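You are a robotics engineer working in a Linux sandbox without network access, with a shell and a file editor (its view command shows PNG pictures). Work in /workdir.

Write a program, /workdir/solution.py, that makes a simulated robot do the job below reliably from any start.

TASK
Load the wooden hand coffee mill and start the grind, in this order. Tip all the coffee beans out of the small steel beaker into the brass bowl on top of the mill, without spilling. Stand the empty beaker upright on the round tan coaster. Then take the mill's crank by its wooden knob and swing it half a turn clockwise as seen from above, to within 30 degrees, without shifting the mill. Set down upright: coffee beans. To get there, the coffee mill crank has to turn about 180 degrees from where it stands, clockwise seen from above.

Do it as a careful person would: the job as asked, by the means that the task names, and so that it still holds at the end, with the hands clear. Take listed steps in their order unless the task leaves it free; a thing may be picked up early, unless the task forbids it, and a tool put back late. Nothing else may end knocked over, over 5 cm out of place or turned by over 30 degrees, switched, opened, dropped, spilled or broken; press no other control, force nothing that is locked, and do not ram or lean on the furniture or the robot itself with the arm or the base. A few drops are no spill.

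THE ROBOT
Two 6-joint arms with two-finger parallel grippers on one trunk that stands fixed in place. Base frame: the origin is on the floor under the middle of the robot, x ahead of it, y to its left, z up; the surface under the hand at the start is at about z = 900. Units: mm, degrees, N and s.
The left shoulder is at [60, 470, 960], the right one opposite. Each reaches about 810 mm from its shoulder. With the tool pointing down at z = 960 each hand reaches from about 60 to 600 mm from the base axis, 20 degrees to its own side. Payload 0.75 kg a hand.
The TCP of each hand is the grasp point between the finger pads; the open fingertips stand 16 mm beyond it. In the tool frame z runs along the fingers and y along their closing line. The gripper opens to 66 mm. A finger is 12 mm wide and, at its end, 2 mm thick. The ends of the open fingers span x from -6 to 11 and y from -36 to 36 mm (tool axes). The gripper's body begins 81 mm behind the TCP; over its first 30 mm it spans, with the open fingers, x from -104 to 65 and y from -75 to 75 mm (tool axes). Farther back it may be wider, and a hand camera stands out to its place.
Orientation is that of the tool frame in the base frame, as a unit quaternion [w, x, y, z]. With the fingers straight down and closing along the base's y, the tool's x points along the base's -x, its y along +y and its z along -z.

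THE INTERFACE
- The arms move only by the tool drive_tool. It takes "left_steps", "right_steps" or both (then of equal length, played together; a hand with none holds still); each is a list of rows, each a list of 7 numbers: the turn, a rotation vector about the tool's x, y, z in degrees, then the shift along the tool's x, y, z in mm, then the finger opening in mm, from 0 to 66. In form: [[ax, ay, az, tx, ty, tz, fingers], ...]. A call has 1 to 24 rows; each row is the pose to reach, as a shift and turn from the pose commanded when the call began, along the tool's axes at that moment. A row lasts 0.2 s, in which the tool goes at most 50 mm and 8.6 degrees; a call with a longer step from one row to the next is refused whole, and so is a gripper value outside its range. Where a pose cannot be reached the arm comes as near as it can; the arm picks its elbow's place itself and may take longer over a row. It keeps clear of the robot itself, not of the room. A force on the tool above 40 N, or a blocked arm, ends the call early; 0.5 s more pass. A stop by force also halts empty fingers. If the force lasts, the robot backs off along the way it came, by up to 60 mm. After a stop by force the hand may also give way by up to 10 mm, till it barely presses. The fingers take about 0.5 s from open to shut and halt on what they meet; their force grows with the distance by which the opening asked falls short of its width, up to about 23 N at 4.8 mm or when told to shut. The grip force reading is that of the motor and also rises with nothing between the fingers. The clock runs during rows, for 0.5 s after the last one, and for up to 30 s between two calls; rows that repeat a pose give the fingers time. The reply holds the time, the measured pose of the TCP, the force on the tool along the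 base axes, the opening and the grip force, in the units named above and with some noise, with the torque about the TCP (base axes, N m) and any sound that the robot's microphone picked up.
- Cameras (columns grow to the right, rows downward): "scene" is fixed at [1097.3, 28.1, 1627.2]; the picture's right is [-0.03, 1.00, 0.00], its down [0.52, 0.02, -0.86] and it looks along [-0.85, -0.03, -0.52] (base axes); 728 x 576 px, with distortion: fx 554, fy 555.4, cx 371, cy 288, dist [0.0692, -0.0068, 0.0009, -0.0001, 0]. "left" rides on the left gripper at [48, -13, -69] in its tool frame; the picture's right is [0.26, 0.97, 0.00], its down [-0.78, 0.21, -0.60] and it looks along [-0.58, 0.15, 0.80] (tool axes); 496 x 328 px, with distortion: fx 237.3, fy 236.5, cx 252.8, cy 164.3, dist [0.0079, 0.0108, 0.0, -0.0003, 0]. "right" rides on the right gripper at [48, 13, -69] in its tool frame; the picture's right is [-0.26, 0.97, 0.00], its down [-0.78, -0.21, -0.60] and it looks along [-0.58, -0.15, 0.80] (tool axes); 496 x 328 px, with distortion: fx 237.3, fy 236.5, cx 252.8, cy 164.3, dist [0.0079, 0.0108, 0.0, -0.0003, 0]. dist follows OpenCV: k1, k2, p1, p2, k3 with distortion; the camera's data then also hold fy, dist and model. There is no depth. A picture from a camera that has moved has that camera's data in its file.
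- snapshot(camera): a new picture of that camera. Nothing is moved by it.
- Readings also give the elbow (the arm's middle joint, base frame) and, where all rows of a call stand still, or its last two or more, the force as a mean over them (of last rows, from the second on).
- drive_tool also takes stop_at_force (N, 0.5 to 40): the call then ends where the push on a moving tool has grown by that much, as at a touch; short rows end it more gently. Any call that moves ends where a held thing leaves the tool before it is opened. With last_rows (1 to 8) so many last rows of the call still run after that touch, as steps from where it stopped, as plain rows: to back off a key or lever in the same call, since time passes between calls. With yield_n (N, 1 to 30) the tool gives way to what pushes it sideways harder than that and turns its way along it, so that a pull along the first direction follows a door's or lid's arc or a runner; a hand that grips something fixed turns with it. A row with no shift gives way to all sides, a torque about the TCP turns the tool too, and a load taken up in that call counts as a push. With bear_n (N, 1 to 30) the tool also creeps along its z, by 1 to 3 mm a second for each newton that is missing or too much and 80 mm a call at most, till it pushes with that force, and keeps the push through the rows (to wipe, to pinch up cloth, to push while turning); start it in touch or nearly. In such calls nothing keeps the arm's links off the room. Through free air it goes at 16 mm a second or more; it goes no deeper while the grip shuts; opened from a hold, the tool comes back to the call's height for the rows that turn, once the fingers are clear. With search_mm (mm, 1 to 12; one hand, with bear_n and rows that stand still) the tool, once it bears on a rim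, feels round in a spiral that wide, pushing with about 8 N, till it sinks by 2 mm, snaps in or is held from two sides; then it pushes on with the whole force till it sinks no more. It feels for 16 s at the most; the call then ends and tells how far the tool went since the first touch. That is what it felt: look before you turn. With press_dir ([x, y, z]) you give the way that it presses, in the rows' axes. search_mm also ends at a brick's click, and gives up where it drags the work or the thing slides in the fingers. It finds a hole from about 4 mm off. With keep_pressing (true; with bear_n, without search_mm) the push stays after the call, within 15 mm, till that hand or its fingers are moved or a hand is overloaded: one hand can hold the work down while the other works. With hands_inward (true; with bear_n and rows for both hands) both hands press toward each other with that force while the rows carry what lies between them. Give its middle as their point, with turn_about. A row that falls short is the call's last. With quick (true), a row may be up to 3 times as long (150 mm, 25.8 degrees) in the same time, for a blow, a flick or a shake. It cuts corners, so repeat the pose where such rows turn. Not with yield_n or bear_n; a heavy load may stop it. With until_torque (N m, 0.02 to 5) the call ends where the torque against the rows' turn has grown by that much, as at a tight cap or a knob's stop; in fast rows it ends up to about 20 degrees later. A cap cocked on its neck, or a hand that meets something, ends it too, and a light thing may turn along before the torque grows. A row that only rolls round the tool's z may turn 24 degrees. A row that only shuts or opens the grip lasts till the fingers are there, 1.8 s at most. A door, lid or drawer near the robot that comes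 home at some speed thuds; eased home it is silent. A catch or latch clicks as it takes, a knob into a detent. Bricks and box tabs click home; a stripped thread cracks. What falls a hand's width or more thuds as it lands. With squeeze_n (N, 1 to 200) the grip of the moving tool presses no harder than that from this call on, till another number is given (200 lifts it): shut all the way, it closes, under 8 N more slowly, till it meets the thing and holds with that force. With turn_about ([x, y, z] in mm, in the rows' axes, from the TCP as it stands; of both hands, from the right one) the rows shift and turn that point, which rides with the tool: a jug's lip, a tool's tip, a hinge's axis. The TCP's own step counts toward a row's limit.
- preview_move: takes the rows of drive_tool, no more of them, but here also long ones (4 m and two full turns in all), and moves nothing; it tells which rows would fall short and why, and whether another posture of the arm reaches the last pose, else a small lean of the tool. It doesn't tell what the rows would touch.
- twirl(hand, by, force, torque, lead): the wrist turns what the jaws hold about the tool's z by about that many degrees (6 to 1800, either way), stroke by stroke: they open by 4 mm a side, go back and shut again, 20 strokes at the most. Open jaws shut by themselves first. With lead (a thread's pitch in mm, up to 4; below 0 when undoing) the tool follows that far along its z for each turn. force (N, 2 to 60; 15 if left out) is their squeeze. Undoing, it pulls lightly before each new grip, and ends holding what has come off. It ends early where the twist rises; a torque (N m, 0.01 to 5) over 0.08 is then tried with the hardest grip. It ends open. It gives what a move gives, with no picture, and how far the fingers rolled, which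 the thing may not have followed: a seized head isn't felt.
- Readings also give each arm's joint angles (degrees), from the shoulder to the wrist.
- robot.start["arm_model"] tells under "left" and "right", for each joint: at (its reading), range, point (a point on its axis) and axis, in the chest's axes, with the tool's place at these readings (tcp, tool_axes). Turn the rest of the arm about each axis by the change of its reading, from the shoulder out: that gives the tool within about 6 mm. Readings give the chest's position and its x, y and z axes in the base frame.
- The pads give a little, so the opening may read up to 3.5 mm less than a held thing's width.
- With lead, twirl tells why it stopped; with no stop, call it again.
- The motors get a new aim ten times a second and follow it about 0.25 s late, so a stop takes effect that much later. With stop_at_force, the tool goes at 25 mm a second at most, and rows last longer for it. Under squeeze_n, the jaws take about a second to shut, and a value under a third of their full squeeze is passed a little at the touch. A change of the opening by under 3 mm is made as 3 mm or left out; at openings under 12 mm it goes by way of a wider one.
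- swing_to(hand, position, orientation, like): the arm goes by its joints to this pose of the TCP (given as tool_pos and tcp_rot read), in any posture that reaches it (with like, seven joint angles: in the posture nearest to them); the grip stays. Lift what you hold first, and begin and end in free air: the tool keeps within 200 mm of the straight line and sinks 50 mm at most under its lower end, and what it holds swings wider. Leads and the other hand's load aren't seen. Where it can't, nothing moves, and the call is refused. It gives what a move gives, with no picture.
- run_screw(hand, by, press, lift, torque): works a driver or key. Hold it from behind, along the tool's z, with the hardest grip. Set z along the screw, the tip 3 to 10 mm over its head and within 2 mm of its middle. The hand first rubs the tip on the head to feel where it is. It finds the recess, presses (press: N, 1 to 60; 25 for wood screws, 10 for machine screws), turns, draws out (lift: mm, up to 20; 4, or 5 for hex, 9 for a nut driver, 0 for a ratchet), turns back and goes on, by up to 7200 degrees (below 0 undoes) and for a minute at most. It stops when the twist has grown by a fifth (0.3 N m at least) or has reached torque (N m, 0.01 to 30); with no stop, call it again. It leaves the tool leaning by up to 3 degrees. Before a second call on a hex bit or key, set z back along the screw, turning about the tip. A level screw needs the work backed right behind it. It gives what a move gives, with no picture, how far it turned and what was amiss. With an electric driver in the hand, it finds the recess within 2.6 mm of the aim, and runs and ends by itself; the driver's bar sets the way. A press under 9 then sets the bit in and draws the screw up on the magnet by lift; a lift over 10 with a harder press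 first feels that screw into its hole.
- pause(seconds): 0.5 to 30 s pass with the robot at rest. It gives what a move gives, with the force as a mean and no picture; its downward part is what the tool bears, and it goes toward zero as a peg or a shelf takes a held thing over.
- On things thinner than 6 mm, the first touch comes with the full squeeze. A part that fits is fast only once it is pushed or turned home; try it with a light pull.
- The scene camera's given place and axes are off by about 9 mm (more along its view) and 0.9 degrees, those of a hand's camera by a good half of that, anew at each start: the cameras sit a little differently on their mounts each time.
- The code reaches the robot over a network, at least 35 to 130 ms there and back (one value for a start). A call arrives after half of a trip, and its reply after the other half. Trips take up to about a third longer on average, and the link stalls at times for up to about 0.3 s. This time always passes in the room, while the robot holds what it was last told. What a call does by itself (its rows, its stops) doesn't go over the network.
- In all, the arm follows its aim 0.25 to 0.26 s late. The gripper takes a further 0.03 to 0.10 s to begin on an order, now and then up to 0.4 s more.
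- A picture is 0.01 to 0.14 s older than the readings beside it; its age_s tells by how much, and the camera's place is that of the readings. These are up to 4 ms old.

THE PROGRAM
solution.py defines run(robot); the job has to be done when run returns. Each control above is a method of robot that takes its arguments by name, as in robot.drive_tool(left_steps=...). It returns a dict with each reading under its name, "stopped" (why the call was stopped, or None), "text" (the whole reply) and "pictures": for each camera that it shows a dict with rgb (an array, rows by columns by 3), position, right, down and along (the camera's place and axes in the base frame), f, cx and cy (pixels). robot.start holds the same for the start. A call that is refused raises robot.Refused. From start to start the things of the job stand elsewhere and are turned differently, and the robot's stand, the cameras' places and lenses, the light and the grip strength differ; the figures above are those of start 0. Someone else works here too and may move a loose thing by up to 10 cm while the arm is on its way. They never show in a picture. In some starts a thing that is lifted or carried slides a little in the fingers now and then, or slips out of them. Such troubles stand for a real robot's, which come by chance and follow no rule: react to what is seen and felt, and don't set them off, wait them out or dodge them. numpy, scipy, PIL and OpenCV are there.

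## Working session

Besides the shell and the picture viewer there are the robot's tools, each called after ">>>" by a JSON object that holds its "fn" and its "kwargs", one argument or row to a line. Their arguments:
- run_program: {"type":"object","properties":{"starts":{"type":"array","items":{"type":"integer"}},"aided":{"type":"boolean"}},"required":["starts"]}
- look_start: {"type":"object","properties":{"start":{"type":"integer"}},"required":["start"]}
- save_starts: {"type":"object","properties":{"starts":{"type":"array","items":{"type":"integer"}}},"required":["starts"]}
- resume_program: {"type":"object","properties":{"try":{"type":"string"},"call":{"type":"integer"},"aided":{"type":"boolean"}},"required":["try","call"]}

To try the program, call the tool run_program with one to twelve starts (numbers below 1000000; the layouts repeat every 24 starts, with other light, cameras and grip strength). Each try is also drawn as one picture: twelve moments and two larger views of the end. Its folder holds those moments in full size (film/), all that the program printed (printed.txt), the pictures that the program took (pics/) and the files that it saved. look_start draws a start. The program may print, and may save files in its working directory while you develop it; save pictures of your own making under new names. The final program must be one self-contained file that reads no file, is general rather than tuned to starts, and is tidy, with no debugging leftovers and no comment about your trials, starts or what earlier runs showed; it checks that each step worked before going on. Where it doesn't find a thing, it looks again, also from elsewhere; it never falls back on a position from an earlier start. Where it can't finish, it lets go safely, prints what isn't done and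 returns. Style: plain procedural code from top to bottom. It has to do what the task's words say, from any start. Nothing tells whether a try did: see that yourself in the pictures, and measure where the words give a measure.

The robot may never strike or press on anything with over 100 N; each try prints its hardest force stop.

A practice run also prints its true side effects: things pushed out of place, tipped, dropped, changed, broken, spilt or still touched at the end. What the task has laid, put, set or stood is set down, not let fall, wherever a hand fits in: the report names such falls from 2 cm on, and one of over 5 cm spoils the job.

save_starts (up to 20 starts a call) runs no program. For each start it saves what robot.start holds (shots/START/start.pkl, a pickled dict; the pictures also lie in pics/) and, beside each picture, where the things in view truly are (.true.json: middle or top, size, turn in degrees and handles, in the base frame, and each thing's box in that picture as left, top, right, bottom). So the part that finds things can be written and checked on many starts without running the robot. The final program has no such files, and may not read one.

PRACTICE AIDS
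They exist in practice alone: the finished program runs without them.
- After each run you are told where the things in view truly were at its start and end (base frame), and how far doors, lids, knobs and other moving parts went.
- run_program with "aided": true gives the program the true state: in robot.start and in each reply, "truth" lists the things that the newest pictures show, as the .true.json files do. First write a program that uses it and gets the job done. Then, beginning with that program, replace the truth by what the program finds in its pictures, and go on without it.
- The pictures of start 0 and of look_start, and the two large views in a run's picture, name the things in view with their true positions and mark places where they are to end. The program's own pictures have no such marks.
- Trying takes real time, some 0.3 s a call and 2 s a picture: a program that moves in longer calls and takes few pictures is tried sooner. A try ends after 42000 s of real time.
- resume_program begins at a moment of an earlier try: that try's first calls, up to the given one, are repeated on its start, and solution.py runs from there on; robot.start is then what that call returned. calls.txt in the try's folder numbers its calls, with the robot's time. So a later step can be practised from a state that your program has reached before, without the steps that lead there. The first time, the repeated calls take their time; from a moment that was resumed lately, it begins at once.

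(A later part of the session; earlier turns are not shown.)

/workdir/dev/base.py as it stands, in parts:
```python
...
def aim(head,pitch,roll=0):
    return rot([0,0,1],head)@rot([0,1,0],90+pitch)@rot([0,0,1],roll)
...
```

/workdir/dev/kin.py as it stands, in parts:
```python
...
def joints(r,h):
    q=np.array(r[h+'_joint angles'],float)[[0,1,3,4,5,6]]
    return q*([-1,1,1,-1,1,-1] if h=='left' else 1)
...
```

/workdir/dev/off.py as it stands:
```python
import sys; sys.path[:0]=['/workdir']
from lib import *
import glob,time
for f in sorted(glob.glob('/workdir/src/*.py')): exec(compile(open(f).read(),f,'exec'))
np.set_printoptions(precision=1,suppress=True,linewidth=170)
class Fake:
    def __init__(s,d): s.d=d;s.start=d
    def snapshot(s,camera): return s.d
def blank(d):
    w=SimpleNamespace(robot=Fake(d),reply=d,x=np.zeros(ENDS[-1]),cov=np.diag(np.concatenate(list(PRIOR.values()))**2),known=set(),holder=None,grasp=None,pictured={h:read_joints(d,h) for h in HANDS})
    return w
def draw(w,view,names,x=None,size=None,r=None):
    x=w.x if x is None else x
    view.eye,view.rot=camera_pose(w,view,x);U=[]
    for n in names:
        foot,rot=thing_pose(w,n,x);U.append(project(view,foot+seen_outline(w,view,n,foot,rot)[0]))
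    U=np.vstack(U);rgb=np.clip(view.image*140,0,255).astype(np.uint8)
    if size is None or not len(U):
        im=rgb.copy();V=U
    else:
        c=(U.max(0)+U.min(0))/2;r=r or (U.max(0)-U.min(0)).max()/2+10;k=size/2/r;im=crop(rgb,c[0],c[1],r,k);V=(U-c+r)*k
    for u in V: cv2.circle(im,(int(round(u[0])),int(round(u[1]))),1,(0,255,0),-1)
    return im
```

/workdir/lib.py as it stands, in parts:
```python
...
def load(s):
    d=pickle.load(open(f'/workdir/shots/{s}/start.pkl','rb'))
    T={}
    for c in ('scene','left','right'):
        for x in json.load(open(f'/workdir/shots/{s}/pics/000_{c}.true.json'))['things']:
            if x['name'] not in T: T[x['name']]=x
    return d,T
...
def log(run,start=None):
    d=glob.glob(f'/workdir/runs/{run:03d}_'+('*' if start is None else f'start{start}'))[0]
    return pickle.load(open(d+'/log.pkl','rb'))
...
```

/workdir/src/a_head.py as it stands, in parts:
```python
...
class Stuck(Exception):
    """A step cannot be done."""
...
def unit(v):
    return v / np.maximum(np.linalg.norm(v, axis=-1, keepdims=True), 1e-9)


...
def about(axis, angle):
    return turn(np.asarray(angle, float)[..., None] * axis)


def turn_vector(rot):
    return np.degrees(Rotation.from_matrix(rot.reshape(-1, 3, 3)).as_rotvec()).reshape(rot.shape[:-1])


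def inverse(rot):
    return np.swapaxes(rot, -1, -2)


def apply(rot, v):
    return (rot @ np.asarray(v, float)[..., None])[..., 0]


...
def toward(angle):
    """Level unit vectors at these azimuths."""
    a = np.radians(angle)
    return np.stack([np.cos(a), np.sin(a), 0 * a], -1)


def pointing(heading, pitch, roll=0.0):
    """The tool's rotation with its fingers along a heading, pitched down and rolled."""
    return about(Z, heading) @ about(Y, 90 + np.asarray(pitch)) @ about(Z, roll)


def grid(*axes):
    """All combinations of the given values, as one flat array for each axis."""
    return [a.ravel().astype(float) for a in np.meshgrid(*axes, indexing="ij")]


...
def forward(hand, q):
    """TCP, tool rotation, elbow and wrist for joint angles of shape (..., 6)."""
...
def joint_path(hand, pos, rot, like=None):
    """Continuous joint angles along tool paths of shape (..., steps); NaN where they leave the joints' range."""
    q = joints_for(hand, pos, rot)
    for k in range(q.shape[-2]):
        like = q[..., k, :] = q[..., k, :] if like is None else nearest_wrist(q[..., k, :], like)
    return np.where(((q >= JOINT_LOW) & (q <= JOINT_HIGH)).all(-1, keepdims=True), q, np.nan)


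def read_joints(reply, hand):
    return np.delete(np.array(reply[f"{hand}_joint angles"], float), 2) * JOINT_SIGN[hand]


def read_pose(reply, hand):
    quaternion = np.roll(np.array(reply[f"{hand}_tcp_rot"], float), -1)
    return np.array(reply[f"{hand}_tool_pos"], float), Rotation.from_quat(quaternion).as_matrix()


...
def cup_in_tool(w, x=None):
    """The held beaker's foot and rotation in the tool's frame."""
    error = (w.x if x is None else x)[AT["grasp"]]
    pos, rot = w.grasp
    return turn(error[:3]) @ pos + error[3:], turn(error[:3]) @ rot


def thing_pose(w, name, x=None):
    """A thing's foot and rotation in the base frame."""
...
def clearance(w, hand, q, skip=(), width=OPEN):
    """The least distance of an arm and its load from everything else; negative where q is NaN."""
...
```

```bash
cd /workdir; python3 -c "
from lib import *
for t,r in log(3):
    if t=='mill2': print([k for k in r]); print(r['text'][:300]); print(r['text'][-400:])
"; cat > src/b_motion.py <<'EOF'

# ---------------------------------------------------------------- moving

def friction_lag(hand, q, sense):
    """How far each joint stays above its command, by the way it last moved (sense from -1 to 1)."""
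    reach = np.linalg.norm((forward(hand, q)[3] - SHOULDER[hand])[:2])
    rising = np.array([-0.12, -0.33 + 0.0014 * reach, -0.05, -0.3, -0.2, -0.3])
    falling = np.array([0.12, 0.2 + 0.005 * reach, 0.9, 0.3, 0.6, 0.3])
    return (rising * (1 + sense) + falling * (1 - sense)) / 2


def take_stand(w, hand):
    """Makes the arm's present pose its command, in free air."""
    pos, rot = read_pose(w.reply, hand)
    quaternion = np.roll(Rotation.from_matrix(rot).as_quat(), 1)
    w.reply = w.robot.swing_to(hand=hand, position=pos.tolist(), orientation=quaternion.tolist(),
                               like=list(w.reply[f"{hand}_joint angles"]))
    w.arms[hand].command, w.arms[hand].aim = (pos, rot), read_joints(w.reply, hand)


def drive(w, hand, poses, **options):
    """Sends tool poses, as the motors read them, and checks that they were played."""
    arm = w.arms[hand]
    for first in range(0, len(poses), 24):
        part, (origin, axes) = poses[first:first + 24], arm.command
        rows = [np.r_[turn_vector(axes.T @ rot), (pos - origin) @ axes, arm.opening].tolist() for pos, rot in part]
        w.reply = w.robot.drive_tool(**{f"{hand}_steps": rows}, **options)
        arm.command = part[-1]
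        if w.reply["stopped"] or np.linalg.norm(read_pose(w.reply, hand)[0] - arm.command[0]) > 55:
            arm.command, arm.aim = read_pose(w.reply, hand), read_joints(w.reply, hand)
            raise Stuck(f"the {hand} arm was stopped ({w.reply['stopped'] or 'it fell short'})")


def follow(w, hand, path, mm=22.0, degrees=5.0):
    """Moves through true joint angles, by at most so much in a row, allowing for the joints' errors and friction."""
    arm, poses = w.arms[hand], []
    for goal in path - w.x[AT[f"{hand} joints"]]:
        pos, rot, _, _ = forward(hand, np.linspace(arm.aim, goal, 9))
        rows = 8 * max(np.linalg.norm(np.diff(pos, axis=0), axis=1).max() / mm,
                       np.linalg.norm(turn_vector(inverse(rot[:-1]) @ rot[1:]), axis=1).max() / degrees,
                       np.abs(goal - arm.aim).max() / 80)
        for q in np.linspace(arm.aim, goal, int(rows) + 2)[1:]:
            arm.sense = np.clip(arm.sense + (q - arm.aim) / 0.12, -1, 1)
            arm.aim = q
            poses.append(forward(hand, q + arm.trim - friction_lag(hand, q, arm.sense))[:2])
    drive(w, hand, poses)


def settle(w, hand, tolerance=1.2):
    """Works off what friction has left between the arm and its aim."""
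    arm = w.arms[hand]
    for _ in range(5):
        pos, rot, _, _ = forward(hand, arm.aim + np.vstack([np.zeros(6), 0.1 * np.eye(6)]))
        slopes = np.hstack([pos[1:] - pos[0], 2 * turn_vector(rot[1:] @ rot[0].T)]).T / 0.1
        read_pos, read_rot = read_pose(w.reply, hand)
        miss = np.r_[pos[0] - read_pos, 2 * turn_vector(rot[0] @ read_rot.T)]
        if np.linalg.norm(miss[:3]) < tolerance and np.linalg.norm(miss[3:]) < 2 * tolerance:
            return
        change = np.clip(np.linalg.solve(slopes.T @ slopes + 0.5 * np.eye(6), slopes.T @ miss), -1, 1)
        change *= np.abs(change) > [0.05, 0.08, 0.08, 0.3, 0.15, 0.3]
        arm.trim = np.clip(arm.trim + change, -2, 2)
        arm.sense = np.where(change != 0, np.sign(change), arm.sense)
        drive(w, hand, [forward(hand, arm.aim + arm.trim - friction_lag(hand, arm.aim, arm.sense))[:2]])


def aimed_joints(w, hand):
    return w.arms[hand].aim + w.x[AT[f"{hand} joints"]]


def glide(w, hand, pos, rot, **speed):
    """Moves the tool through true poses."""
    path = joint_path(hand, pos, np.broadcast_to(rot, pos.shape + (3,)), aimed_joints(w, hand))
    if np.isnan(path).any():
        raise Stuck(f"the {hand} arm cannot reach")
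    follow(w, hand, path, **speed)


def shift(w, hand, offset, **speed):
    """Moves the tool along a straight line."""
    pos, rot, _, _ = forward(hand, aimed_joints(w, hand))
    steps = int(np.linalg.norm(offset) / 12) + 2
    glide(w, hand, np.linspace(pos, pos + offset, steps)[1:], rot, **speed)


def set_fingers(w, hand, opening, **options):
    w.arms[hand].opening = opening
    drive(w, hand, [w.arms[hand].command] * 4, **options)
    return w.reply[f"{hand}_width"]


def detours(hand, q):
    """A posture itself, and the same raised and drawn back toward the shoulder."""
    pos, rot, _, _ = forward(hand, q)
    up, back = grid([0, 50, 120, 200, 280], [0, 60, 130, 210])
    shifted = pos + up[:, None] * Z + back[:, None] * unit((SHOULDER[hand] - pos) * [1, 1, 0])
    options = joint_path(hand, shifted[:, None], np.broadcast_to(rot, (len(up), 1, 3, 3)), q)[:, 0]
    return np.vstack([q, options[1:][~np.isnan(options[1:]).any(1)]])


def leg_cost(w, hand, start, end, least):
    """The cost of straight legs in joint space: their length, more near things, endless under the least clearance."""
    start, end = np.broadcast_arrays(start, end)
    q = np.moveaxis(np.linspace(start, end, 18), 0, -2)
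    gap = clearance(w, hand, q)
    pos, rot, _, _ = forward(hand, q)
    step = np.linalg.norm(np.diff(pos, axis=-2), axis=-1) + np.abs(end - start).sum(-1, keepdims=True) / 30
    cost = (step * (1 + (np.maximum(50 - np.minimum(gap[..., 1:], gap[..., :-1]), 0) / 12) ** 2)).sum(-1)
    allowed = gap.min(-1) > least
    if w.holder == hand:
        upright = (rot @ cup_in_tool(w)[1])[..., 2, 2]
        allowed &= upright.min(-1) > np.minimum(upright[..., 0], upright[..., -1]) - 0.1
    return np.where(allowed, cost, np.inf)


def travel(w, hand, goal):
    """Moves to a posture along the cheapest way that keeps clear of everything."""
    start = aimed_joints(w, hand)
    least = min(12, clearance(w, hand, np.array([start, goal])).min() - 3)
    if leg_cost(w, hand, start, goal, max(least, 45)) < np.inf:
        path = [goal]
    else:
        first, last = detours(hand, start), detours(hand, goal)
        cost = (leg_cost(w, hand, start, first, least)[:, None] + leg_cost(w, hand, last, goal, least)
                + np.array([leg_cost(w, hand, q, last, least) for q in first]))
        if np.isinf(cost.min()):
            raise Stuck(f"the {hand} arm finds no free way")
        i, j = np.unravel_index(cost.argmin(), cost.shape)
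        path = [first[i], last[j], goal]
    w.arms[hand].trim = np.zeros(6)
    follow(w, hand, np.array(path))


def path_merit(w, hand, q, enough, skip=(), width=OPEN):
    """Rates joint paths of shape (n, steps, 6): by their clearance up to `enough`, less for fast or cramped joints."""
    gap = clearance(w, hand, q, skip, width).min(-1)
    q = np.nan_to_num(q)
    haste = np.maximum(np.abs(np.diff(q, axis=-2)).max((-1, -2)) - 12, 0)
    straight_wrist = np.maximum(15 - np.abs(q[..., 4]).min(-1), 0)
    cramped = np.maximum(12 - np.minimum(q - JOINT_LOW, JOINT_HIGH - q).min((-1, -2)), 0)
    stretched = np.maximum(48 - q[..., 2].min(-1), 0)
    return np.minimum(gap, enough) - 0.6 * haste - 0.4 * straight_wrist - 0.3 * cramped - 0.3 * stretched

EOF
cat > dev/t11.py <<'EOF'
exec(open('/workdir/dev/off.py').read())
def world(s):
    d,T=load(s);w=blank(d);m=T['coffee mill'];w.x[AT['mill']]=[*m['centre'][:2],m['yaw']-90];w.x[AT['bridge']]=180;w.x[AT['crank']]=m['yaw']-40
    w.x[AT['cup']]=[*T['coffee bean cup']['centre'][:2],0];w.x[AT['coaster']]=T['coaster']['centre'][:2];w.known={'mill','cup','coaster','crank'};return w
TT=[0,30,50,65,80,95,125];RR=[110,85,55,38,33,32,35];ZZ=[50,42,34,25,15,10,9]
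def pour(w,side,phi,tilt,lift=0):
    foot,lean=cup_in_tool(w)
    side,phi=side[:,None],phi[:,None]
    lip=thing_pose(w,'mill')[0]+toward(side)*np.interp(tilt,TT,RR)[:,None]+(BOWL_TOP+lift+np.interp(tilt,TT,ZZ))[:,None]*Z
    cup=about(Z,side+180)@about(Y,tilt)
    base=lip-apply(cup,[CUP_RIM,0,CUP_HEIGHT]);rot=cup@about(Z,-phi)@lean.T
    return base-apply(rot,foot),rot
if __name__=='__main__':
  for al,h in ((12,58),(15,54),(20,50),(20,45),(25,45),(30,40)):
    out=[]
    for s in (0,1,2,4,8,12,19,20):
        w=world(s);w.holder='right';R=pointing(0,al);w.grasp=(R.T@(-h*Z),R.T)
        side,phi=grid(np.arange(-120,20,10),np.arange(20,121,10));tilt=np.arange(0,126,12.5)
        q=joint_path('right',*pour(w,side,phi,tilt));m=path_merit(w,'right',q,30,width=57);k=m.argmax()
        out.append('%d/%d/%.0f/%.0f'%(side[k]-w.x[AT['mill']][2],phi[k],clearance(w,'right',q[k],width=57).min(),m[k]))
    print(al,h,'table gap %.0f'%(h+77*np.sin(np.radians(al))-48*np.cos(np.radians(al))-17),out)
EOF
time python3 dev/t11.py
```

```text
['stopped', 'text', 'time_s', 'left_tool_pos', 'left_tcp_rot', 'left_ft_force', 'left_ft_torque', 'left_width', 'left_finger_force', 'left_joint angles', 'left_elbow', 'left hand out of reach, approached as far as the arm can', 'right_tool_pos', 'right_tcp_rot', 'right_ft_force', 'right_ft_torque', 'right_width', 'right_finger_force', 'right_joint angles', 'right_elbow', "left joints allow a turn about the tool's z of", 'chest position', 'chest axes', 'truth', 'pictures']
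time_s: 18.6
left_tool_pos: [365.1, 72.1, 1184.1]
left_tcp_rot: [0.138, 0.436, 0.887, -0.063]
left_ft_force: [-5.1, 8.6, -6.5]
left_ft_torque: [-0.25, -0.09, -0.05]
left_width: 0.0
left_finger_force: 17.5
left_joint angles: [52.8, 33.8, 0.0, 14.7, -0.7, 113.9, 0.1]
left_elbow: [191.0, 297.1, 1176.1]
93, -0.346, 0.768, 0.218]
right_ft_force: [0.6, -1.3, 5.8]
right_ft_torque: [-0.28, 0.2, 0.08]
right_width: 65.9
right_finger_force: 0.0
right_joint angles: [48.0, -22.3, 0.0, 153.1, -0.3, -15.9, -0.2]
right_elbow: [21.0, -514.0, 1260.0]
left joints allow a turn about the tool's z of: [170.0, -170.0]
chest position: [-0.1, 0.0, 959.8]
chest axes: [[1.0, 0.0, 0.0], [0.0, 1.0, 0.0], [0.0, 0.0, 1.0]]
12 58 table gap 10 ['-50/40/7/5', '-79/40/7/6', '-43/30/7/4', '-38/30/6/3', '-72/20/7/6', '-49/30/7/6', '-41/70/-2/-11', '-70/50/7/-2']
15 54 table gap 11 ['-50/40/7/5', '-79/40/7/6', '-43/30/7/4', '-38/30/6/3', '-72/20/7/6', '-49/30/7/5', '-41/70/-1/-10', '-70/50/7/-2']
20 50 table gap 14 ['-50/40/7/5', '-79/40/7/6', '-43/30/7/4', '-38/30/6/4', '-72/20/7/6', '-59/30/7/5', '-41/80/-8/-14', '-70/60/7/-1']
20 45 table gap 9 ['-50/40/7/5', '-79/40/7/6', '-43/30/7/4', '-38/30/6/4', '-72/20/7/6', '-59/30/7/5', '-51/90/-10/-10', '-70/60/8/-1']
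25 45 table gap 17 ['-50/40/7/5', '-79/40/7/6', '-43/30/7/4', '-38/30/6/4', '-72/20/7/6', '-59/30/7/5', '-41/80/-7/-13', '-70/60/7/1']
30 40 table gap 20 ['-50/40/5/3', '-79/40/5/3', '-43/30/7/5', '-38/30/5/3', '-72/20/7/6', '-59/30/7/5', '-41/90/-15/-19', '-70/60/-2/-8']
real	0m2.890s
user	0m2.845s
sys	0m0.195s
```

```bash
cd /workdir && ls -la src dev && cat src/a_head.py
```

```text
dev:
total 88
drwxr-xr-x 2 agent agent 4096 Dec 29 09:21 .
drwxr-xr-x 8 agent agent 4096 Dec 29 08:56 ..
-rw-r--r-- 1 agent agent 2548 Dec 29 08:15 base.py
-rw-r--r-- 1 agent agent 1728 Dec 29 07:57 e1.py
-rw-r--r-- 1 agent agent 1540 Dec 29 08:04 e2.py
-rw-r--r-- 1 agent agent  766 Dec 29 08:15 e3.py
-rw-r--r-- 1 agent agent 1769 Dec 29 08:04 kin.py
-rw-r--r-- 1 agent agent 1141 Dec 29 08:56 off.py
-rw-r--r-- 1 agent agent  521 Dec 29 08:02 t1.py
-rw-r--r-- 1 agent agent 1092 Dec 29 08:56 t10.py
-rw-r--r-- 1 agent agent 1435 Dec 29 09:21 t11.py
-rw-r--r-- 1 agent agent 1213 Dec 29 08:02 t2.py
-rw-r--r-- 1 agent agent 4022 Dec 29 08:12 t3.py
-rw-r--r-- 1 agent agent 2117 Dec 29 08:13 t4.py
-rw-r--r-- 1 agent agent 1782 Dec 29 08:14 t5.py
-rw-r--r-- 1 agent agent  550 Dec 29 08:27 t6.py
-rw-r--r-- 1 agent agent 1292 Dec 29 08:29 t7.py
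-rw-r--r-- 1 agent agent  952 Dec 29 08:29 t8.py
-rw-r--r-- 1 agent agent 1286 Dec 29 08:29 t9.py
-rw-r--r-- 1 agent agent 9409 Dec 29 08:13 vis0.py

src:
total 52
drwxr-xr-x 2 agent agent  4096 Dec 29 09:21 .
drwxr-xr-x 8 agent agent  4096 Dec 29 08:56 ..
-rw-r--r-- 1 agent agent 12730 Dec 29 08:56 a_head.py
-rw-r--r-- 1 agent agent  7132 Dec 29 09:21 b_motion.py
-rw-r--r-- 1 agent agent 19831 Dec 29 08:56 c_vision.py
"""Load the hand coffee mill and start the grind.

The beaker, the mill and the coaster are found by fitting their outlines to the pictures. One Kalman
filter holds their places together with the errors of the joints and the cameras, so every picture
also calibrates the robot. Units: mm, degrees, N and s; rotations are 3 x 3 matrices.
"""
from types import SimpleNamespace

import cv2
import numpy as np
from scipy.spatial.transform import Rotation

HANDS = ("left", "right")
OTHER = {"left": "right", "right": "left"}
X, Y, Z = np.eye(3)
TABLE = 900.0

# The arms.
SHOULDER = {"left": np.array([60.0, 470.0, 960.0]), "right": np.array([60.0, -470.0, 960.0])}
UPPER_ARM = np.array([59.55, 0.0, 300.0])
FOREARM, HAND_LENGTH, OPEN = 300.0, 199.7, 66.0
JOINT_SIGN = {"left": np.array([-1, 1, 1, -1, 1, -1]), "right": np.ones(6)}
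JOINT_LOW = np.array([-120, -75, 20, -150, -98, -170])
JOINT_HIGH = np.array([120, 66, 164, 150, 120, 170])
FINGER_BALLS = [(4, 2, 11, 6), (3, 5, 0, 9), (2, 9, -15, 13), (0, 14, -33, 18), (0, 19, -55, 24)]
BODY_BALLS = [(8, -54, -98, 25), (8, -18, -98, 25), (8, 18, -98, 25), (8, 54, -98, 25), (48, -12, -77, 17),
              (48, 12, -77, 17), (36, 0, -100, 27), (-79, -8, -113, 26), (-79, 8, -113, 26), (-48, 0, -118, 24),
              (0, 0, -135, 38), (0, 0, -170, 38), (0, 0, -205, 42)]

# The things, each with its origin in the middle of its foot. A solid is (kind, r0, z0, r1, z1, x): a square
# box or a cone from radius r0 at z0 to r1 at z1, x off the axis. A cone names its sharp ends, if it has any.
CUP_HEIGHT, CUP_RIM, CUP_FOOT = 85.0, 31.0, 26.0
BOWL_TOP, BOWL_RIM = 160.8, 56.3
CRANK_LENGTH, CRANK_TOP, KNOB_RADIUS, KNOB_TOP = 70.0, 199.5, 11.8, 244.0
COASTER_RADIUS, COASTER_HEIGHT = 47.0, 7.0
SOLIDS = {
    "mill": [("box", 64.7, 0, 64.7, 9.7, 0), ("box", 57.7, 9.7, 57.7, 85.3, 0), ("box", 61.8, 85.3, 61.8, 95.7, 0),
             ("cone", 27.2, 100.8, 50.8, 124.2, 0), ("cone", 50.8, 124.2, 53.8, 158, 0)],
    "crank": [("cone foot top", KNOB_RADIUS, 203, KNOB_RADIUS, KNOB_TOP - 2, CRANK_LENGTH)],
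    "cup": [("cone foot", CUP_FOOT, 0, CUP_RIM - 0.2, CUP_HEIGHT - 1, 0)],
    "coaster": [("cone foot top", COASTER_RADIUS, 0, COASTER_RADIUS, COASTER_HEIGHT, 0)],
}
RIMS = {"mill": (BOWL_RIM, BOWL_TOP, 1.65), "cup": (CUP_RIM - 0.8, CUP_HEIGHT - 0.6, 0.8)}

# The filter's state, with each part's standard deviation before the first picture.
PRIOR = {
    "left joints": [1.0, 0.6, 0.7, 2.2, 1.8, 4.0], "right joints": [1.0, 0.6, 0.7, 2.2, 1.8, 4.0],
    "left lens": [0.4] * 3, "right lens": [0.4] * 3, "scene lens": [0.7] * 3 + [10.0] * 3,
    "mill": [30.0, 30.0, 10.0], "bridge": [0.0], "crank": [10.0], "cup": [30.0, 30.0, 1.0], "coaster": [30.0, 30.0],
    "grasp": [2.0] * 6,
}
ENDS = np.cumsum([len(sigma) for sigma in PRIOR.values()])
AT = {name: slice(end - len(PRIOR[name]), end) for name, end in zip(PRIOR, ENDS)}
JOINT_DRIFT = np.array([0.08, 0.08, 0.08, 0.3, 0.3, 0.4])


class Stuck(Exception):
    """A step cannot be done."""


# ---------------------------------------------------------------- geometry

def unit(v):
    return v / np.maximum(np.linalg.norm(v, axis=-1, keepdims=True), 1e-9)


def turn(vector):
    """The rotation matrices of rotation vectors in degrees."""
    vector = np.asarray(vector, float)
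    return Rotation.from_rotvec(np.radians(vector).reshape(-1, 3)).as_matrix().reshape(vector.shape + (3,))


def about(axis, angle):
    return turn(np.asarray(angle, float)[..., None] * axis)


def turn_vector(rot):
    return np.degrees(Rotation.from_matrix(rot.reshape(-1, 3, 3)).as_rotvec()).reshape(rot.shape[:-1])


def inverse(rot):
    return np.swapaxes(rot, -1, -2)


def apply(rot, v):
    return (rot @ np.asarray(v, float)[..., None])[..., 0]


def wrap(angle):
    return (angle + 180) % 360 - 180


def azimuth(v):
    return np.degrees(np.arctan2(v[..., 1], v[..., 0]))


def toward(angle):
    """Level unit vectors at these azimuths."""
    a = np.radians(angle)
    return np.stack([np.cos(a), np.sin(a), 0 * a], -1)


def pointing(heading, pitch, roll=0.0):
    """The tool's rotation with its fingers along a heading, pitched down and rolled."""
    return about(Z, heading) @ about(Y, 90 + np.asarray(pitch)) @ about(Z, roll)


def grid(*axes):
    """All combinations of the given values, as one flat array for each axis."""
    return [a.ravel().astype(float) for a in np.meshgrid(*axes, indexing="ij")]


# ---------------------------------------------------------------- the arms' kinematics

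def forward(hand, q):
    """TCP, tool rotation, elbow and wrist for joint angles of shape (..., 6)."""
    q = np.moveaxis(np.asarray(q, float), -1, 0)
    upper = about(Z, q[0]) @ about(Y, q[1])
    fore = upper @ about(Y, q[2] - 90)
    rot = fore @ about(X, q[3]) @ about(Y, q[4]) @ about(X, q[5]) @ about(Y, 90)
    elbow = SHOULDER[hand] + upper @ UPPER_ARM
    wrist = elbow + fore[..., 0] * FOREARM
    return wrist + rot[..., 2] * HAND_LENGTH, rot, elbow, wrist


def joints_for(hand, pos, rot):
    """Joint angles for tool poses, with the forearm rolled by 90 degrees at most; NaN out of reach."""
    wrist = pos - rot[..., 2] * HAND_LENGTH - SHOULDER[hand]
    span, upper = np.linalg.norm(wrist, axis=-1), np.linalg.norm(UPPER_ARM)
    rise = np.degrees(np.arcsin(wrist[..., 2] / span))
    at_shoulder, at_wrist = (np.degrees(np.arccos(np.clip((a * a + span ** 2 - b * b) / (2 * a * span), -1, 1)))
                             for a, b in ((upper, FOREARM), (FOREARM, upper)))
    waist = azimuth(wrist)
    shoulder = np.degrees(np.arctan2(UPPER_ARM[2], UPPER_ARM[0])) - rise - at_shoulder
    elbow = 90 - rise + at_wrist - shoulder
    rest = inverse(about(Z, waist) @ about(Y, shoulder + elbow - 90)) @ rot @ about(Y, -90)
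    side = np.where(rest[..., 2, 0] > 0, -1, 1)
    bend = side * np.degrees(np.arccos(np.clip(rest[..., 0, 0], -1, 1)))
    twist = np.degrees(np.arctan2(side * rest[..., 1, 0], -side * rest[..., 2, 0] + 1e-7))
    rest = inverse(about(X, twist) @ about(Y, bend)) @ rest
    roll = np.degrees(np.arctan2(rest[..., 2, 1], rest[..., 1, 1]))
    q = np.stack([waist, shoulder, elbow, twist, bend, roll], -1)
    return np.where((span < upper + FOREARM - 12)[..., None], q, np.nan)


def nearest_wrist(q, like):
    """Of the two wrist postures that give the same pose, the one nearer to `like`."""
    flipped = np.concatenate([q[..., :3], wrap(q[..., 3:4] + 180), -q[..., 4:5], wrap(q[..., 5:] + 180)], -1)
    nearer = np.abs(flipped - like).sum(-1) < np.abs(q - like).sum(-1)
    return np.where(nearer[..., None], flipped, q)


def joint_path(hand, pos, rot, like=None):
    """Continuous joint angles along tool paths of shape (..., steps); NaN where they leave the joints' range."""
    q = joints_for(hand, pos, rot)
    for k in range(q.shape[-2]):
        like = q[..., k, :] = q[..., k, :] if like is None else nearest_wrist(q[..., k, :], like)
    return np.where(((q >= JOINT_LOW) & (q <= JOINT_HIGH)).all(-1, keepdims=True), q, np.nan)


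def read_joints(reply, hand):
    return np.delete(np.array(reply[f"{hand}_joint angles"], float), 2) * JOINT_SIGN[hand]


def read_pose(reply, hand):
    quaternion = np.roll(np.array(reply[f"{hand}_tcp_rot"], float), -1)
    return np.array(reply[f"{hand}_tool_pos"], float), Rotation.from_quat(quaternion).as_matrix()


def tool_pose(w, hand, x=None):
    """Where the tool truly is: its reading, corrected by the joints' errors."""
    x = w.x if x is None else x
    q = read_joints(w.reply, hand)
    pos, rot = read_pose(w.reply, hand)
    (read_pos, true_pos), (read_rot, true_rot), _, _ = forward(hand, [q, q + x[AT[f"{hand} joints"]]])
    return pos + true_pos - read_pos, true_rot @ read_rot.T @ rot


def true_joints(w, hand):
    return read_joints(w.reply, hand) + w.x[AT[f"{hand} joints"]]


def cup_in_tool(w, x=None):
    """The held beaker's foot and rotation in the tool's frame."""
    error = (w.x if x is None else x)[AT["grasp"]]
    pos, rot = w.grasp
    return turn(error[:3]) @ pos + error[3:], turn(error[:3]) @ rot


def thing_pose(w, name, x=None):
    """A thing's foot and rotation in the base frame."""
    x = w.x if x is None else x
    if name == "cup" and w.holder:
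        pos, rot = tool_pose(w, w.holder, x)
        foot, lean = cup_in_tool(w, x)
        return pos + rot @ foot, rot @ lean
    if name == "cup":
        return x[AT["cup"]] + TABLE * Z, np.eye(3)
    if name == "coaster":
        return np.r_[x[AT["coaster"]], TABLE], np.eye(3)
    return np.r_[x[AT["mill"]][:2], TABLE], about(Z, x[AT[name]][-1])


# ---------------------------------------------------------------- clearance

def arm_balls(hand, q, width):
    """Centres and radii of balls that cover the gripper and the forearm."""
    fingers = [(x, side * (y + width / 2), z, r) for x, y, z, r in FINGER_BALLS for side in (-1, 1)]
    local = np.array(fingers + BODY_BALLS, float)
    pos, rot, elbow, wrist = forward(hand, q)
    share = np.linspace(0.2, 1, 5)[:, None]
    forearm = wrist[..., None, :] + share * (elbow - wrist)[..., None, :]
    centres = np.concatenate([pos[..., None, :] + local[:, :3] @ inverse(rot), forearm], -2)
    return centres, np.r_[local[:, 3], np.full(5, 36.0)]


def cup_points():
    height, angle = grid(np.linspace(0, CUP_HEIGHT, 5), np.arange(0, 360, 24))
    radius = CUP_FOOT + (CUP_RIM - CUP_FOOT) * height / CUP_HEIGHT
    return toward(angle) * radius[:, None] + height[:, None] * Z


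def to_post(points, foot, radius, height):
    side = np.hypot(points[..., 0] - foot[0], points[..., 1] - foot[1]) - radius
    above = points[..., 2] - foot[2] - height
    return np.hypot(np.maximum(side, 0), np.maximum(above, 0)) + np.minimum(np.maximum(side, above), 0)


def to_rod(points, a, b, radius):
    along = np.clip(((points - a) * (b - a)).sum(-1) / ((b - a) ** 2).sum(-1), 0, 1)
    return np.linalg.norm(points - a - along[..., None] * (b - a), axis=-1) - radius


def to_things(w, points, skip=()):
    """Distance from points to the table, the things on it, and the clutter that may stand beyond them."""
    gaps = [np.full(points.shape[:-1], 300.0)]
    if "table" not in skip:
        gaps.append(points[..., 2] - TABLE)
    if "mill" in w.known:
        foot, rot = thing_pose(w, "mill")
        corner = np.abs((points - foot) @ rot) - [65, 65, 97]
        gaps.append(np.linalg.norm(np.maximum(corner, 0), axis=-1) + np.minimum(corner.max(-1), 0))
        gaps.append(to_post(points, foot, BOWL_RIM + 2, BOWL_TOP + 2))
        gaps.append(to_post(points, foot, 8, CRANK_TOP + 1))
        if "crank" in w.known:
            bridge = foot + 176 * Z
            gaps.append(to_rod(points, bridge, bridge + 48 * toward(w.x[AT["mill"]][2] + w.x[AT["bridge"]][0]), 8))
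            if "crank" not in skip:
                knob = foot + CRANK_LENGTH * toward(w.x[AT["crank"]][0])
                gaps.append(to_rod(points, foot + 196 * Z, knob + 196 * Z, 7))
                gaps.append(to_rod(points, knob + 205 * Z, knob + (KNOB_TOP - 8) * Z, KNOB_RADIUS + 1))
        else:
            gaps.append(to_post(points, foot, CRANK_LENGTH + KNOB_RADIUS, KNOB_TOP))
    if "cup" in w.known and not w.holder and "cup" not in skip:
        gaps.append(to_post(points, thing_pose(w, "cup")[0], CUP_RIM, CUP_HEIGHT))
    if "unseen" not in skip:
        # Until a thing is found it may be anywhere; beyond the work there may be jugs and taller appliances.
        for name, height in (("mill", KNOB_TOP), ("cup", CUP_HEIGHT)):
            if name not in w.known:
                gaps.append(np.maximum(points[..., 2] - TABLE - height, 230 - points[..., 0]))
        for beyond, height in ((660, 180), (760, 500)):
            gaps.append(np.maximum(points[..., 2] - TABLE - height, beyond - points[..., 0]))
    return np.min(gaps, 0)


def clearance(w, hand, q, skip=(), width=OPEN):
    """The least distance of an arm and its load from everything else; negative where q is NaN."""
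    valid = ~np.isnan(q).any(-1)
    gap = np.full(valid.shape, -100.0)
    if not valid.any():
        return gap
    q = q[valid]
    centres, radii = arm_balls(hand, q, width)
    gaps = [to_things(w, centres, skip) - radii]
    others, sizes = arm_balls(OTHER[hand], true_joints(w, OTHER[hand]), OPEN)
    for centre, size in zip(others[8::2], sizes[8::2]):
        gaps.append(np.linalg.norm(centres - centre, axis=-1) - radii - size - 25)
    gaps.append(to_post(centres, SHOULDER[hand], 70, 60)[:, :-5] - radii[:-5])
    if w.holder == hand:
        foot, lean = cup_in_tool(w)
        pos, rot, _, _ = forward(hand, q)
        gaps.append(to_things(w, pos[:, None] + (foot + cup_points() @ lean.T) @ inverse(rot), skip))
    gap[valid] = np.concatenate(gaps, -1).min(-1)
    return gap
```

```bash
cd /workdir && cat src/b_motion.py
```

```text
# ---------------------------------------------------------------- moving

def friction_lag(hand, q, sense):
    """How far each joint stays above its command, by the way it last moved (sense from -1 to 1)."""
    reach = np.linalg.norm((forward(hand, q)[3] - SHOULDER[hand])[:2])
    rising = np.array([-0.12, -0.33 + 0.0014 * reach, -0.05, -0.3, -0.2, -0.3])
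    falling = np.array([0.12, 0.2 + 0.005 * reach, 0.9, 0.3, 0.6, 0.3])
    return (rising * (1 + sense) + falling * (1 - sense)) / 2


def take_stand(w, hand):
    """Makes the arm's present pose its command, in free air."""
    pos, rot = read_pose(w.reply, hand)
    quaternion = np.roll(Rotation.from_matrix(rot).as_quat(), 1)
    w.reply = w.robot.swing_to(hand=hand, position=pos.tolist(), orientation=quaternion.tolist(),
                               like=list(w.reply[f"{hand}_joint angles"]))
    w.arms[hand].command, w.arms[hand].aim = (pos, rot), read_joints(w.reply, hand)


def drive(w, hand, poses, **options):
    """Sends tool poses, as the motors read them, and checks that they were played."""
    arm = w.arms[hand]
    for first in range(0, len(poses), 24):
        part, (origin, axes) = poses[first:first + 24], arm.command
        rows = [np.r_[turn_vector(axes.T @ rot), (pos - origin) @ axes, arm.opening].tolist() for pos, rot in part]
        w.reply = w.robot.drive_tool(**{f"{hand}_steps": rows}, **options)
        arm.command = part[-1]
        if w.reply["stopped"] or np.linalg.norm(read_pose(w.reply, hand)[0] - arm.command[0]) > 55:
            arm.command, arm.aim = read_pose(w.reply, hand), read_joints(w.reply, hand)
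            raise Stuck(f"the {hand} arm was stopped ({w.reply['stopped'] or 'it fell short'})")


def follow(w, hand, path, mm=22.0, degrees=5.0):
    """Moves through true joint angles, by at most so much in a row, allowing for the joints' errors and friction."""
    arm, poses = w.arms[hand], []
    for goal in path - w.x[AT[f"{hand} joints"]]:
        pos, rot, _, _ = forward(hand, np.linspace(arm.aim, goal, 9))
        rows = 8 * max(np.linalg.norm(np.diff(pos, axis=0), axis=1).max() / mm,
                       np.linalg.norm(turn_vector(inverse(rot[:-1]) @ rot[1:]), axis=1).max() / degrees,
                       np.abs(goal - arm.aim).max() / 80)
        for q in np.linspace(arm.aim, goal, int(rows) + 2)[1:]:
            arm.sense = np.clip(arm.sense + (q - arm.aim) / 0.12, -1, 1)
            arm.aim = q
            poses.append(forward(hand, q + arm.trim - friction_lag(hand, q, arm.sense))[:2])
    drive(w, hand, poses)


def settle(w, hand, tolerance=1.2):
    """Works off what friction has left between the arm and its aim."""
    arm = w.arms[hand]
    for _ in range(5):
        pos, rot, _, _ = forward(hand, arm.aim + np.vstack([np.zeros(6), 0.1 * np.eye(6)]))
        slopes = np.hstack([pos[1:] - pos[0], 2 * turn_vector(rot[1:] @ rot[0].T)]).T / 0.1
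        read_pos, read_rot = read_pose(w.reply, hand)
        miss = np.r_[pos[0] - read_pos, 2 * turn_vector(rot[0] @ read_rot.T)]
        if np.linalg.norm(miss[:3]) < tolerance and np.linalg.norm(miss[3:]) < 2 * tolerance:
            return
        change = np.clip(np.linalg.solve(slopes.T @ slopes + 0.5 * np.eye(6), slopes.T @ miss), -1, 1)
        change *= np.abs(change) > [0.05, 0.08, 0.08, 0.3, 0.15, 0.3]
        arm.trim = np.clip(arm.trim + change, -2, 2)
        arm.sense = np.where(change != 0, np.sign(change), arm.sense)
        drive(w, hand, [forward(hand, arm.aim + arm.trim - friction_lag(hand, arm.aim, arm.sense))[:2]])


def aimed_joints(w, hand):
    return w.arms[hand].aim + w.x[AT[f"{hand} joints"]]


def glide(w, hand, pos, rot, **speed):
    """Moves the tool through true poses."""
    path = joint_path(hand, pos, np.broadcast_to(rot, pos.shape + (3,)), aimed_joints(w, hand))
    if np.isnan(path).any():
        raise Stuck(f"the {hand} arm cannot reach")
    follow(w, hand, path, **speed)


def shift(w, hand, offset, **speed):
    """Moves the tool along a straight line."""
    pos, rot, _, _ = forward(hand, aimed_joints(w, hand))
    steps = int(np.linalg.norm(offset) / 12) + 2
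    glide(w, hand, np.linspace(pos, pos + offset, steps)[1:], rot, **speed)


def set_fingers(w, hand, opening, **options):
    w.arms[hand].opening = opening
    drive(w, hand, [w.arms[hand].command] * 4, **options)
    return w.reply[f"{hand}_width"]


def detours(hand, q):
    """A posture itself, and the same raised and drawn back toward the shoulder."""
    pos, rot, _, _ = forward(hand, q)
    up, back = grid([0, 50, 120, 200, 280], [0, 60, 130, 210])
    shifted = pos + up[:, None] * Z + back[:, None] * unit((SHOULDER[hand] - pos) * [1, 1, 0])
    options = joint_path(hand, shifted[:, None], np.broadcast_to(rot, (len(up), 1, 3, 3)), q)[:, 0]
    return np.vstack([q, options[1:][~np.isnan(options[1:]).any(1)]])


def leg_cost(w, hand, start, end, least):
    """The cost of straight legs in joint space: their length, more near things, endless under the least clearance."""
    start, end = np.broadcast_arrays(start, end)
    q = np.moveaxis(np.linspace(start, end, 18), 0, -2)
    gap = clearance(w, hand, q)
    pos, rot, _, _ = forward(hand, q)
    step = np.linalg.norm(np.diff(pos, axis=-2), axis=-1) + np.abs(end - start).sum(-1, keepdims=True) / 30
    cost = (step * (1 + (np.maximum(50 - np.minimum(gap[..., 1:], gap[..., :-1]), 0) / 12) ** 2)).sum(-1)
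    allowed = gap.min(-1) > least
    if w.holder == hand:
        upright = (rot @ cup_in_tool(w)[1])[..., 2, 2]
        allowed &= upright.min(-1) > np.minimum(upright[..., 0], upright[..., -1]) - 0.1
    return np.where(allowed, cost, np.inf)


def travel(w, hand, goal):
    """Moves to a posture along the cheapest way that keeps clear of everything."""
    start = aimed_joints(w, hand)
    least = min(12, clearance(w, hand, np.array([start, goal])).min() - 3)
    if leg_cost(w, hand, start, goal, max(least, 45)) < np.inf:
        path = [goal]
    else:
        first, last = detours(hand, start), detours(hand, goal)
        cost = (leg_cost(w, hand, start, first, least)[:, None] + leg_cost(w, hand, last, goal, least)
                + np.array([leg_cost(w, hand, q, last, least) for q in first]))
        if np.isinf(cost.min()):
            raise Stuck(f"the {hand} arm finds no free way")
        i, j = np.unravel_index(cost.argmin(), cost.shape)
        path = [first[i], last[j], goal]
    w.arms[hand].trim = np.zeros(6)
    follow(w, hand, np.array(path))


def path_merit(w, hand, q, enough, skip=(), width=OPEN):
    """Rates joint paths of shape (n, steps, 6): by their clearance up to `enough`, less for fast or cramped joints."""
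    gap = clearance(w, hand, q, skip, width).min(-1)
    q = np.nan_to_num(q)
    haste = np.maximum(np.abs(np.diff(q, axis=-2)).max((-1, -2)) - 12, 0)
    straight_wrist = np.maximum(15 - np.abs(q[..., 4]).min(-1), 0)
    cramped = np.maximum(12 - np.minimum(q - JOINT_LOW, JOINT_HIGH - q).min((-1, -2)), 0)
    stretched = np.maximum(48 - q[..., 2].min(-1), 0)
    return np.minimum(gap, enough) - 0.6 * haste - 0.4 * straight_wrist - 0.3 * cramped - 0.3 * stretched
```

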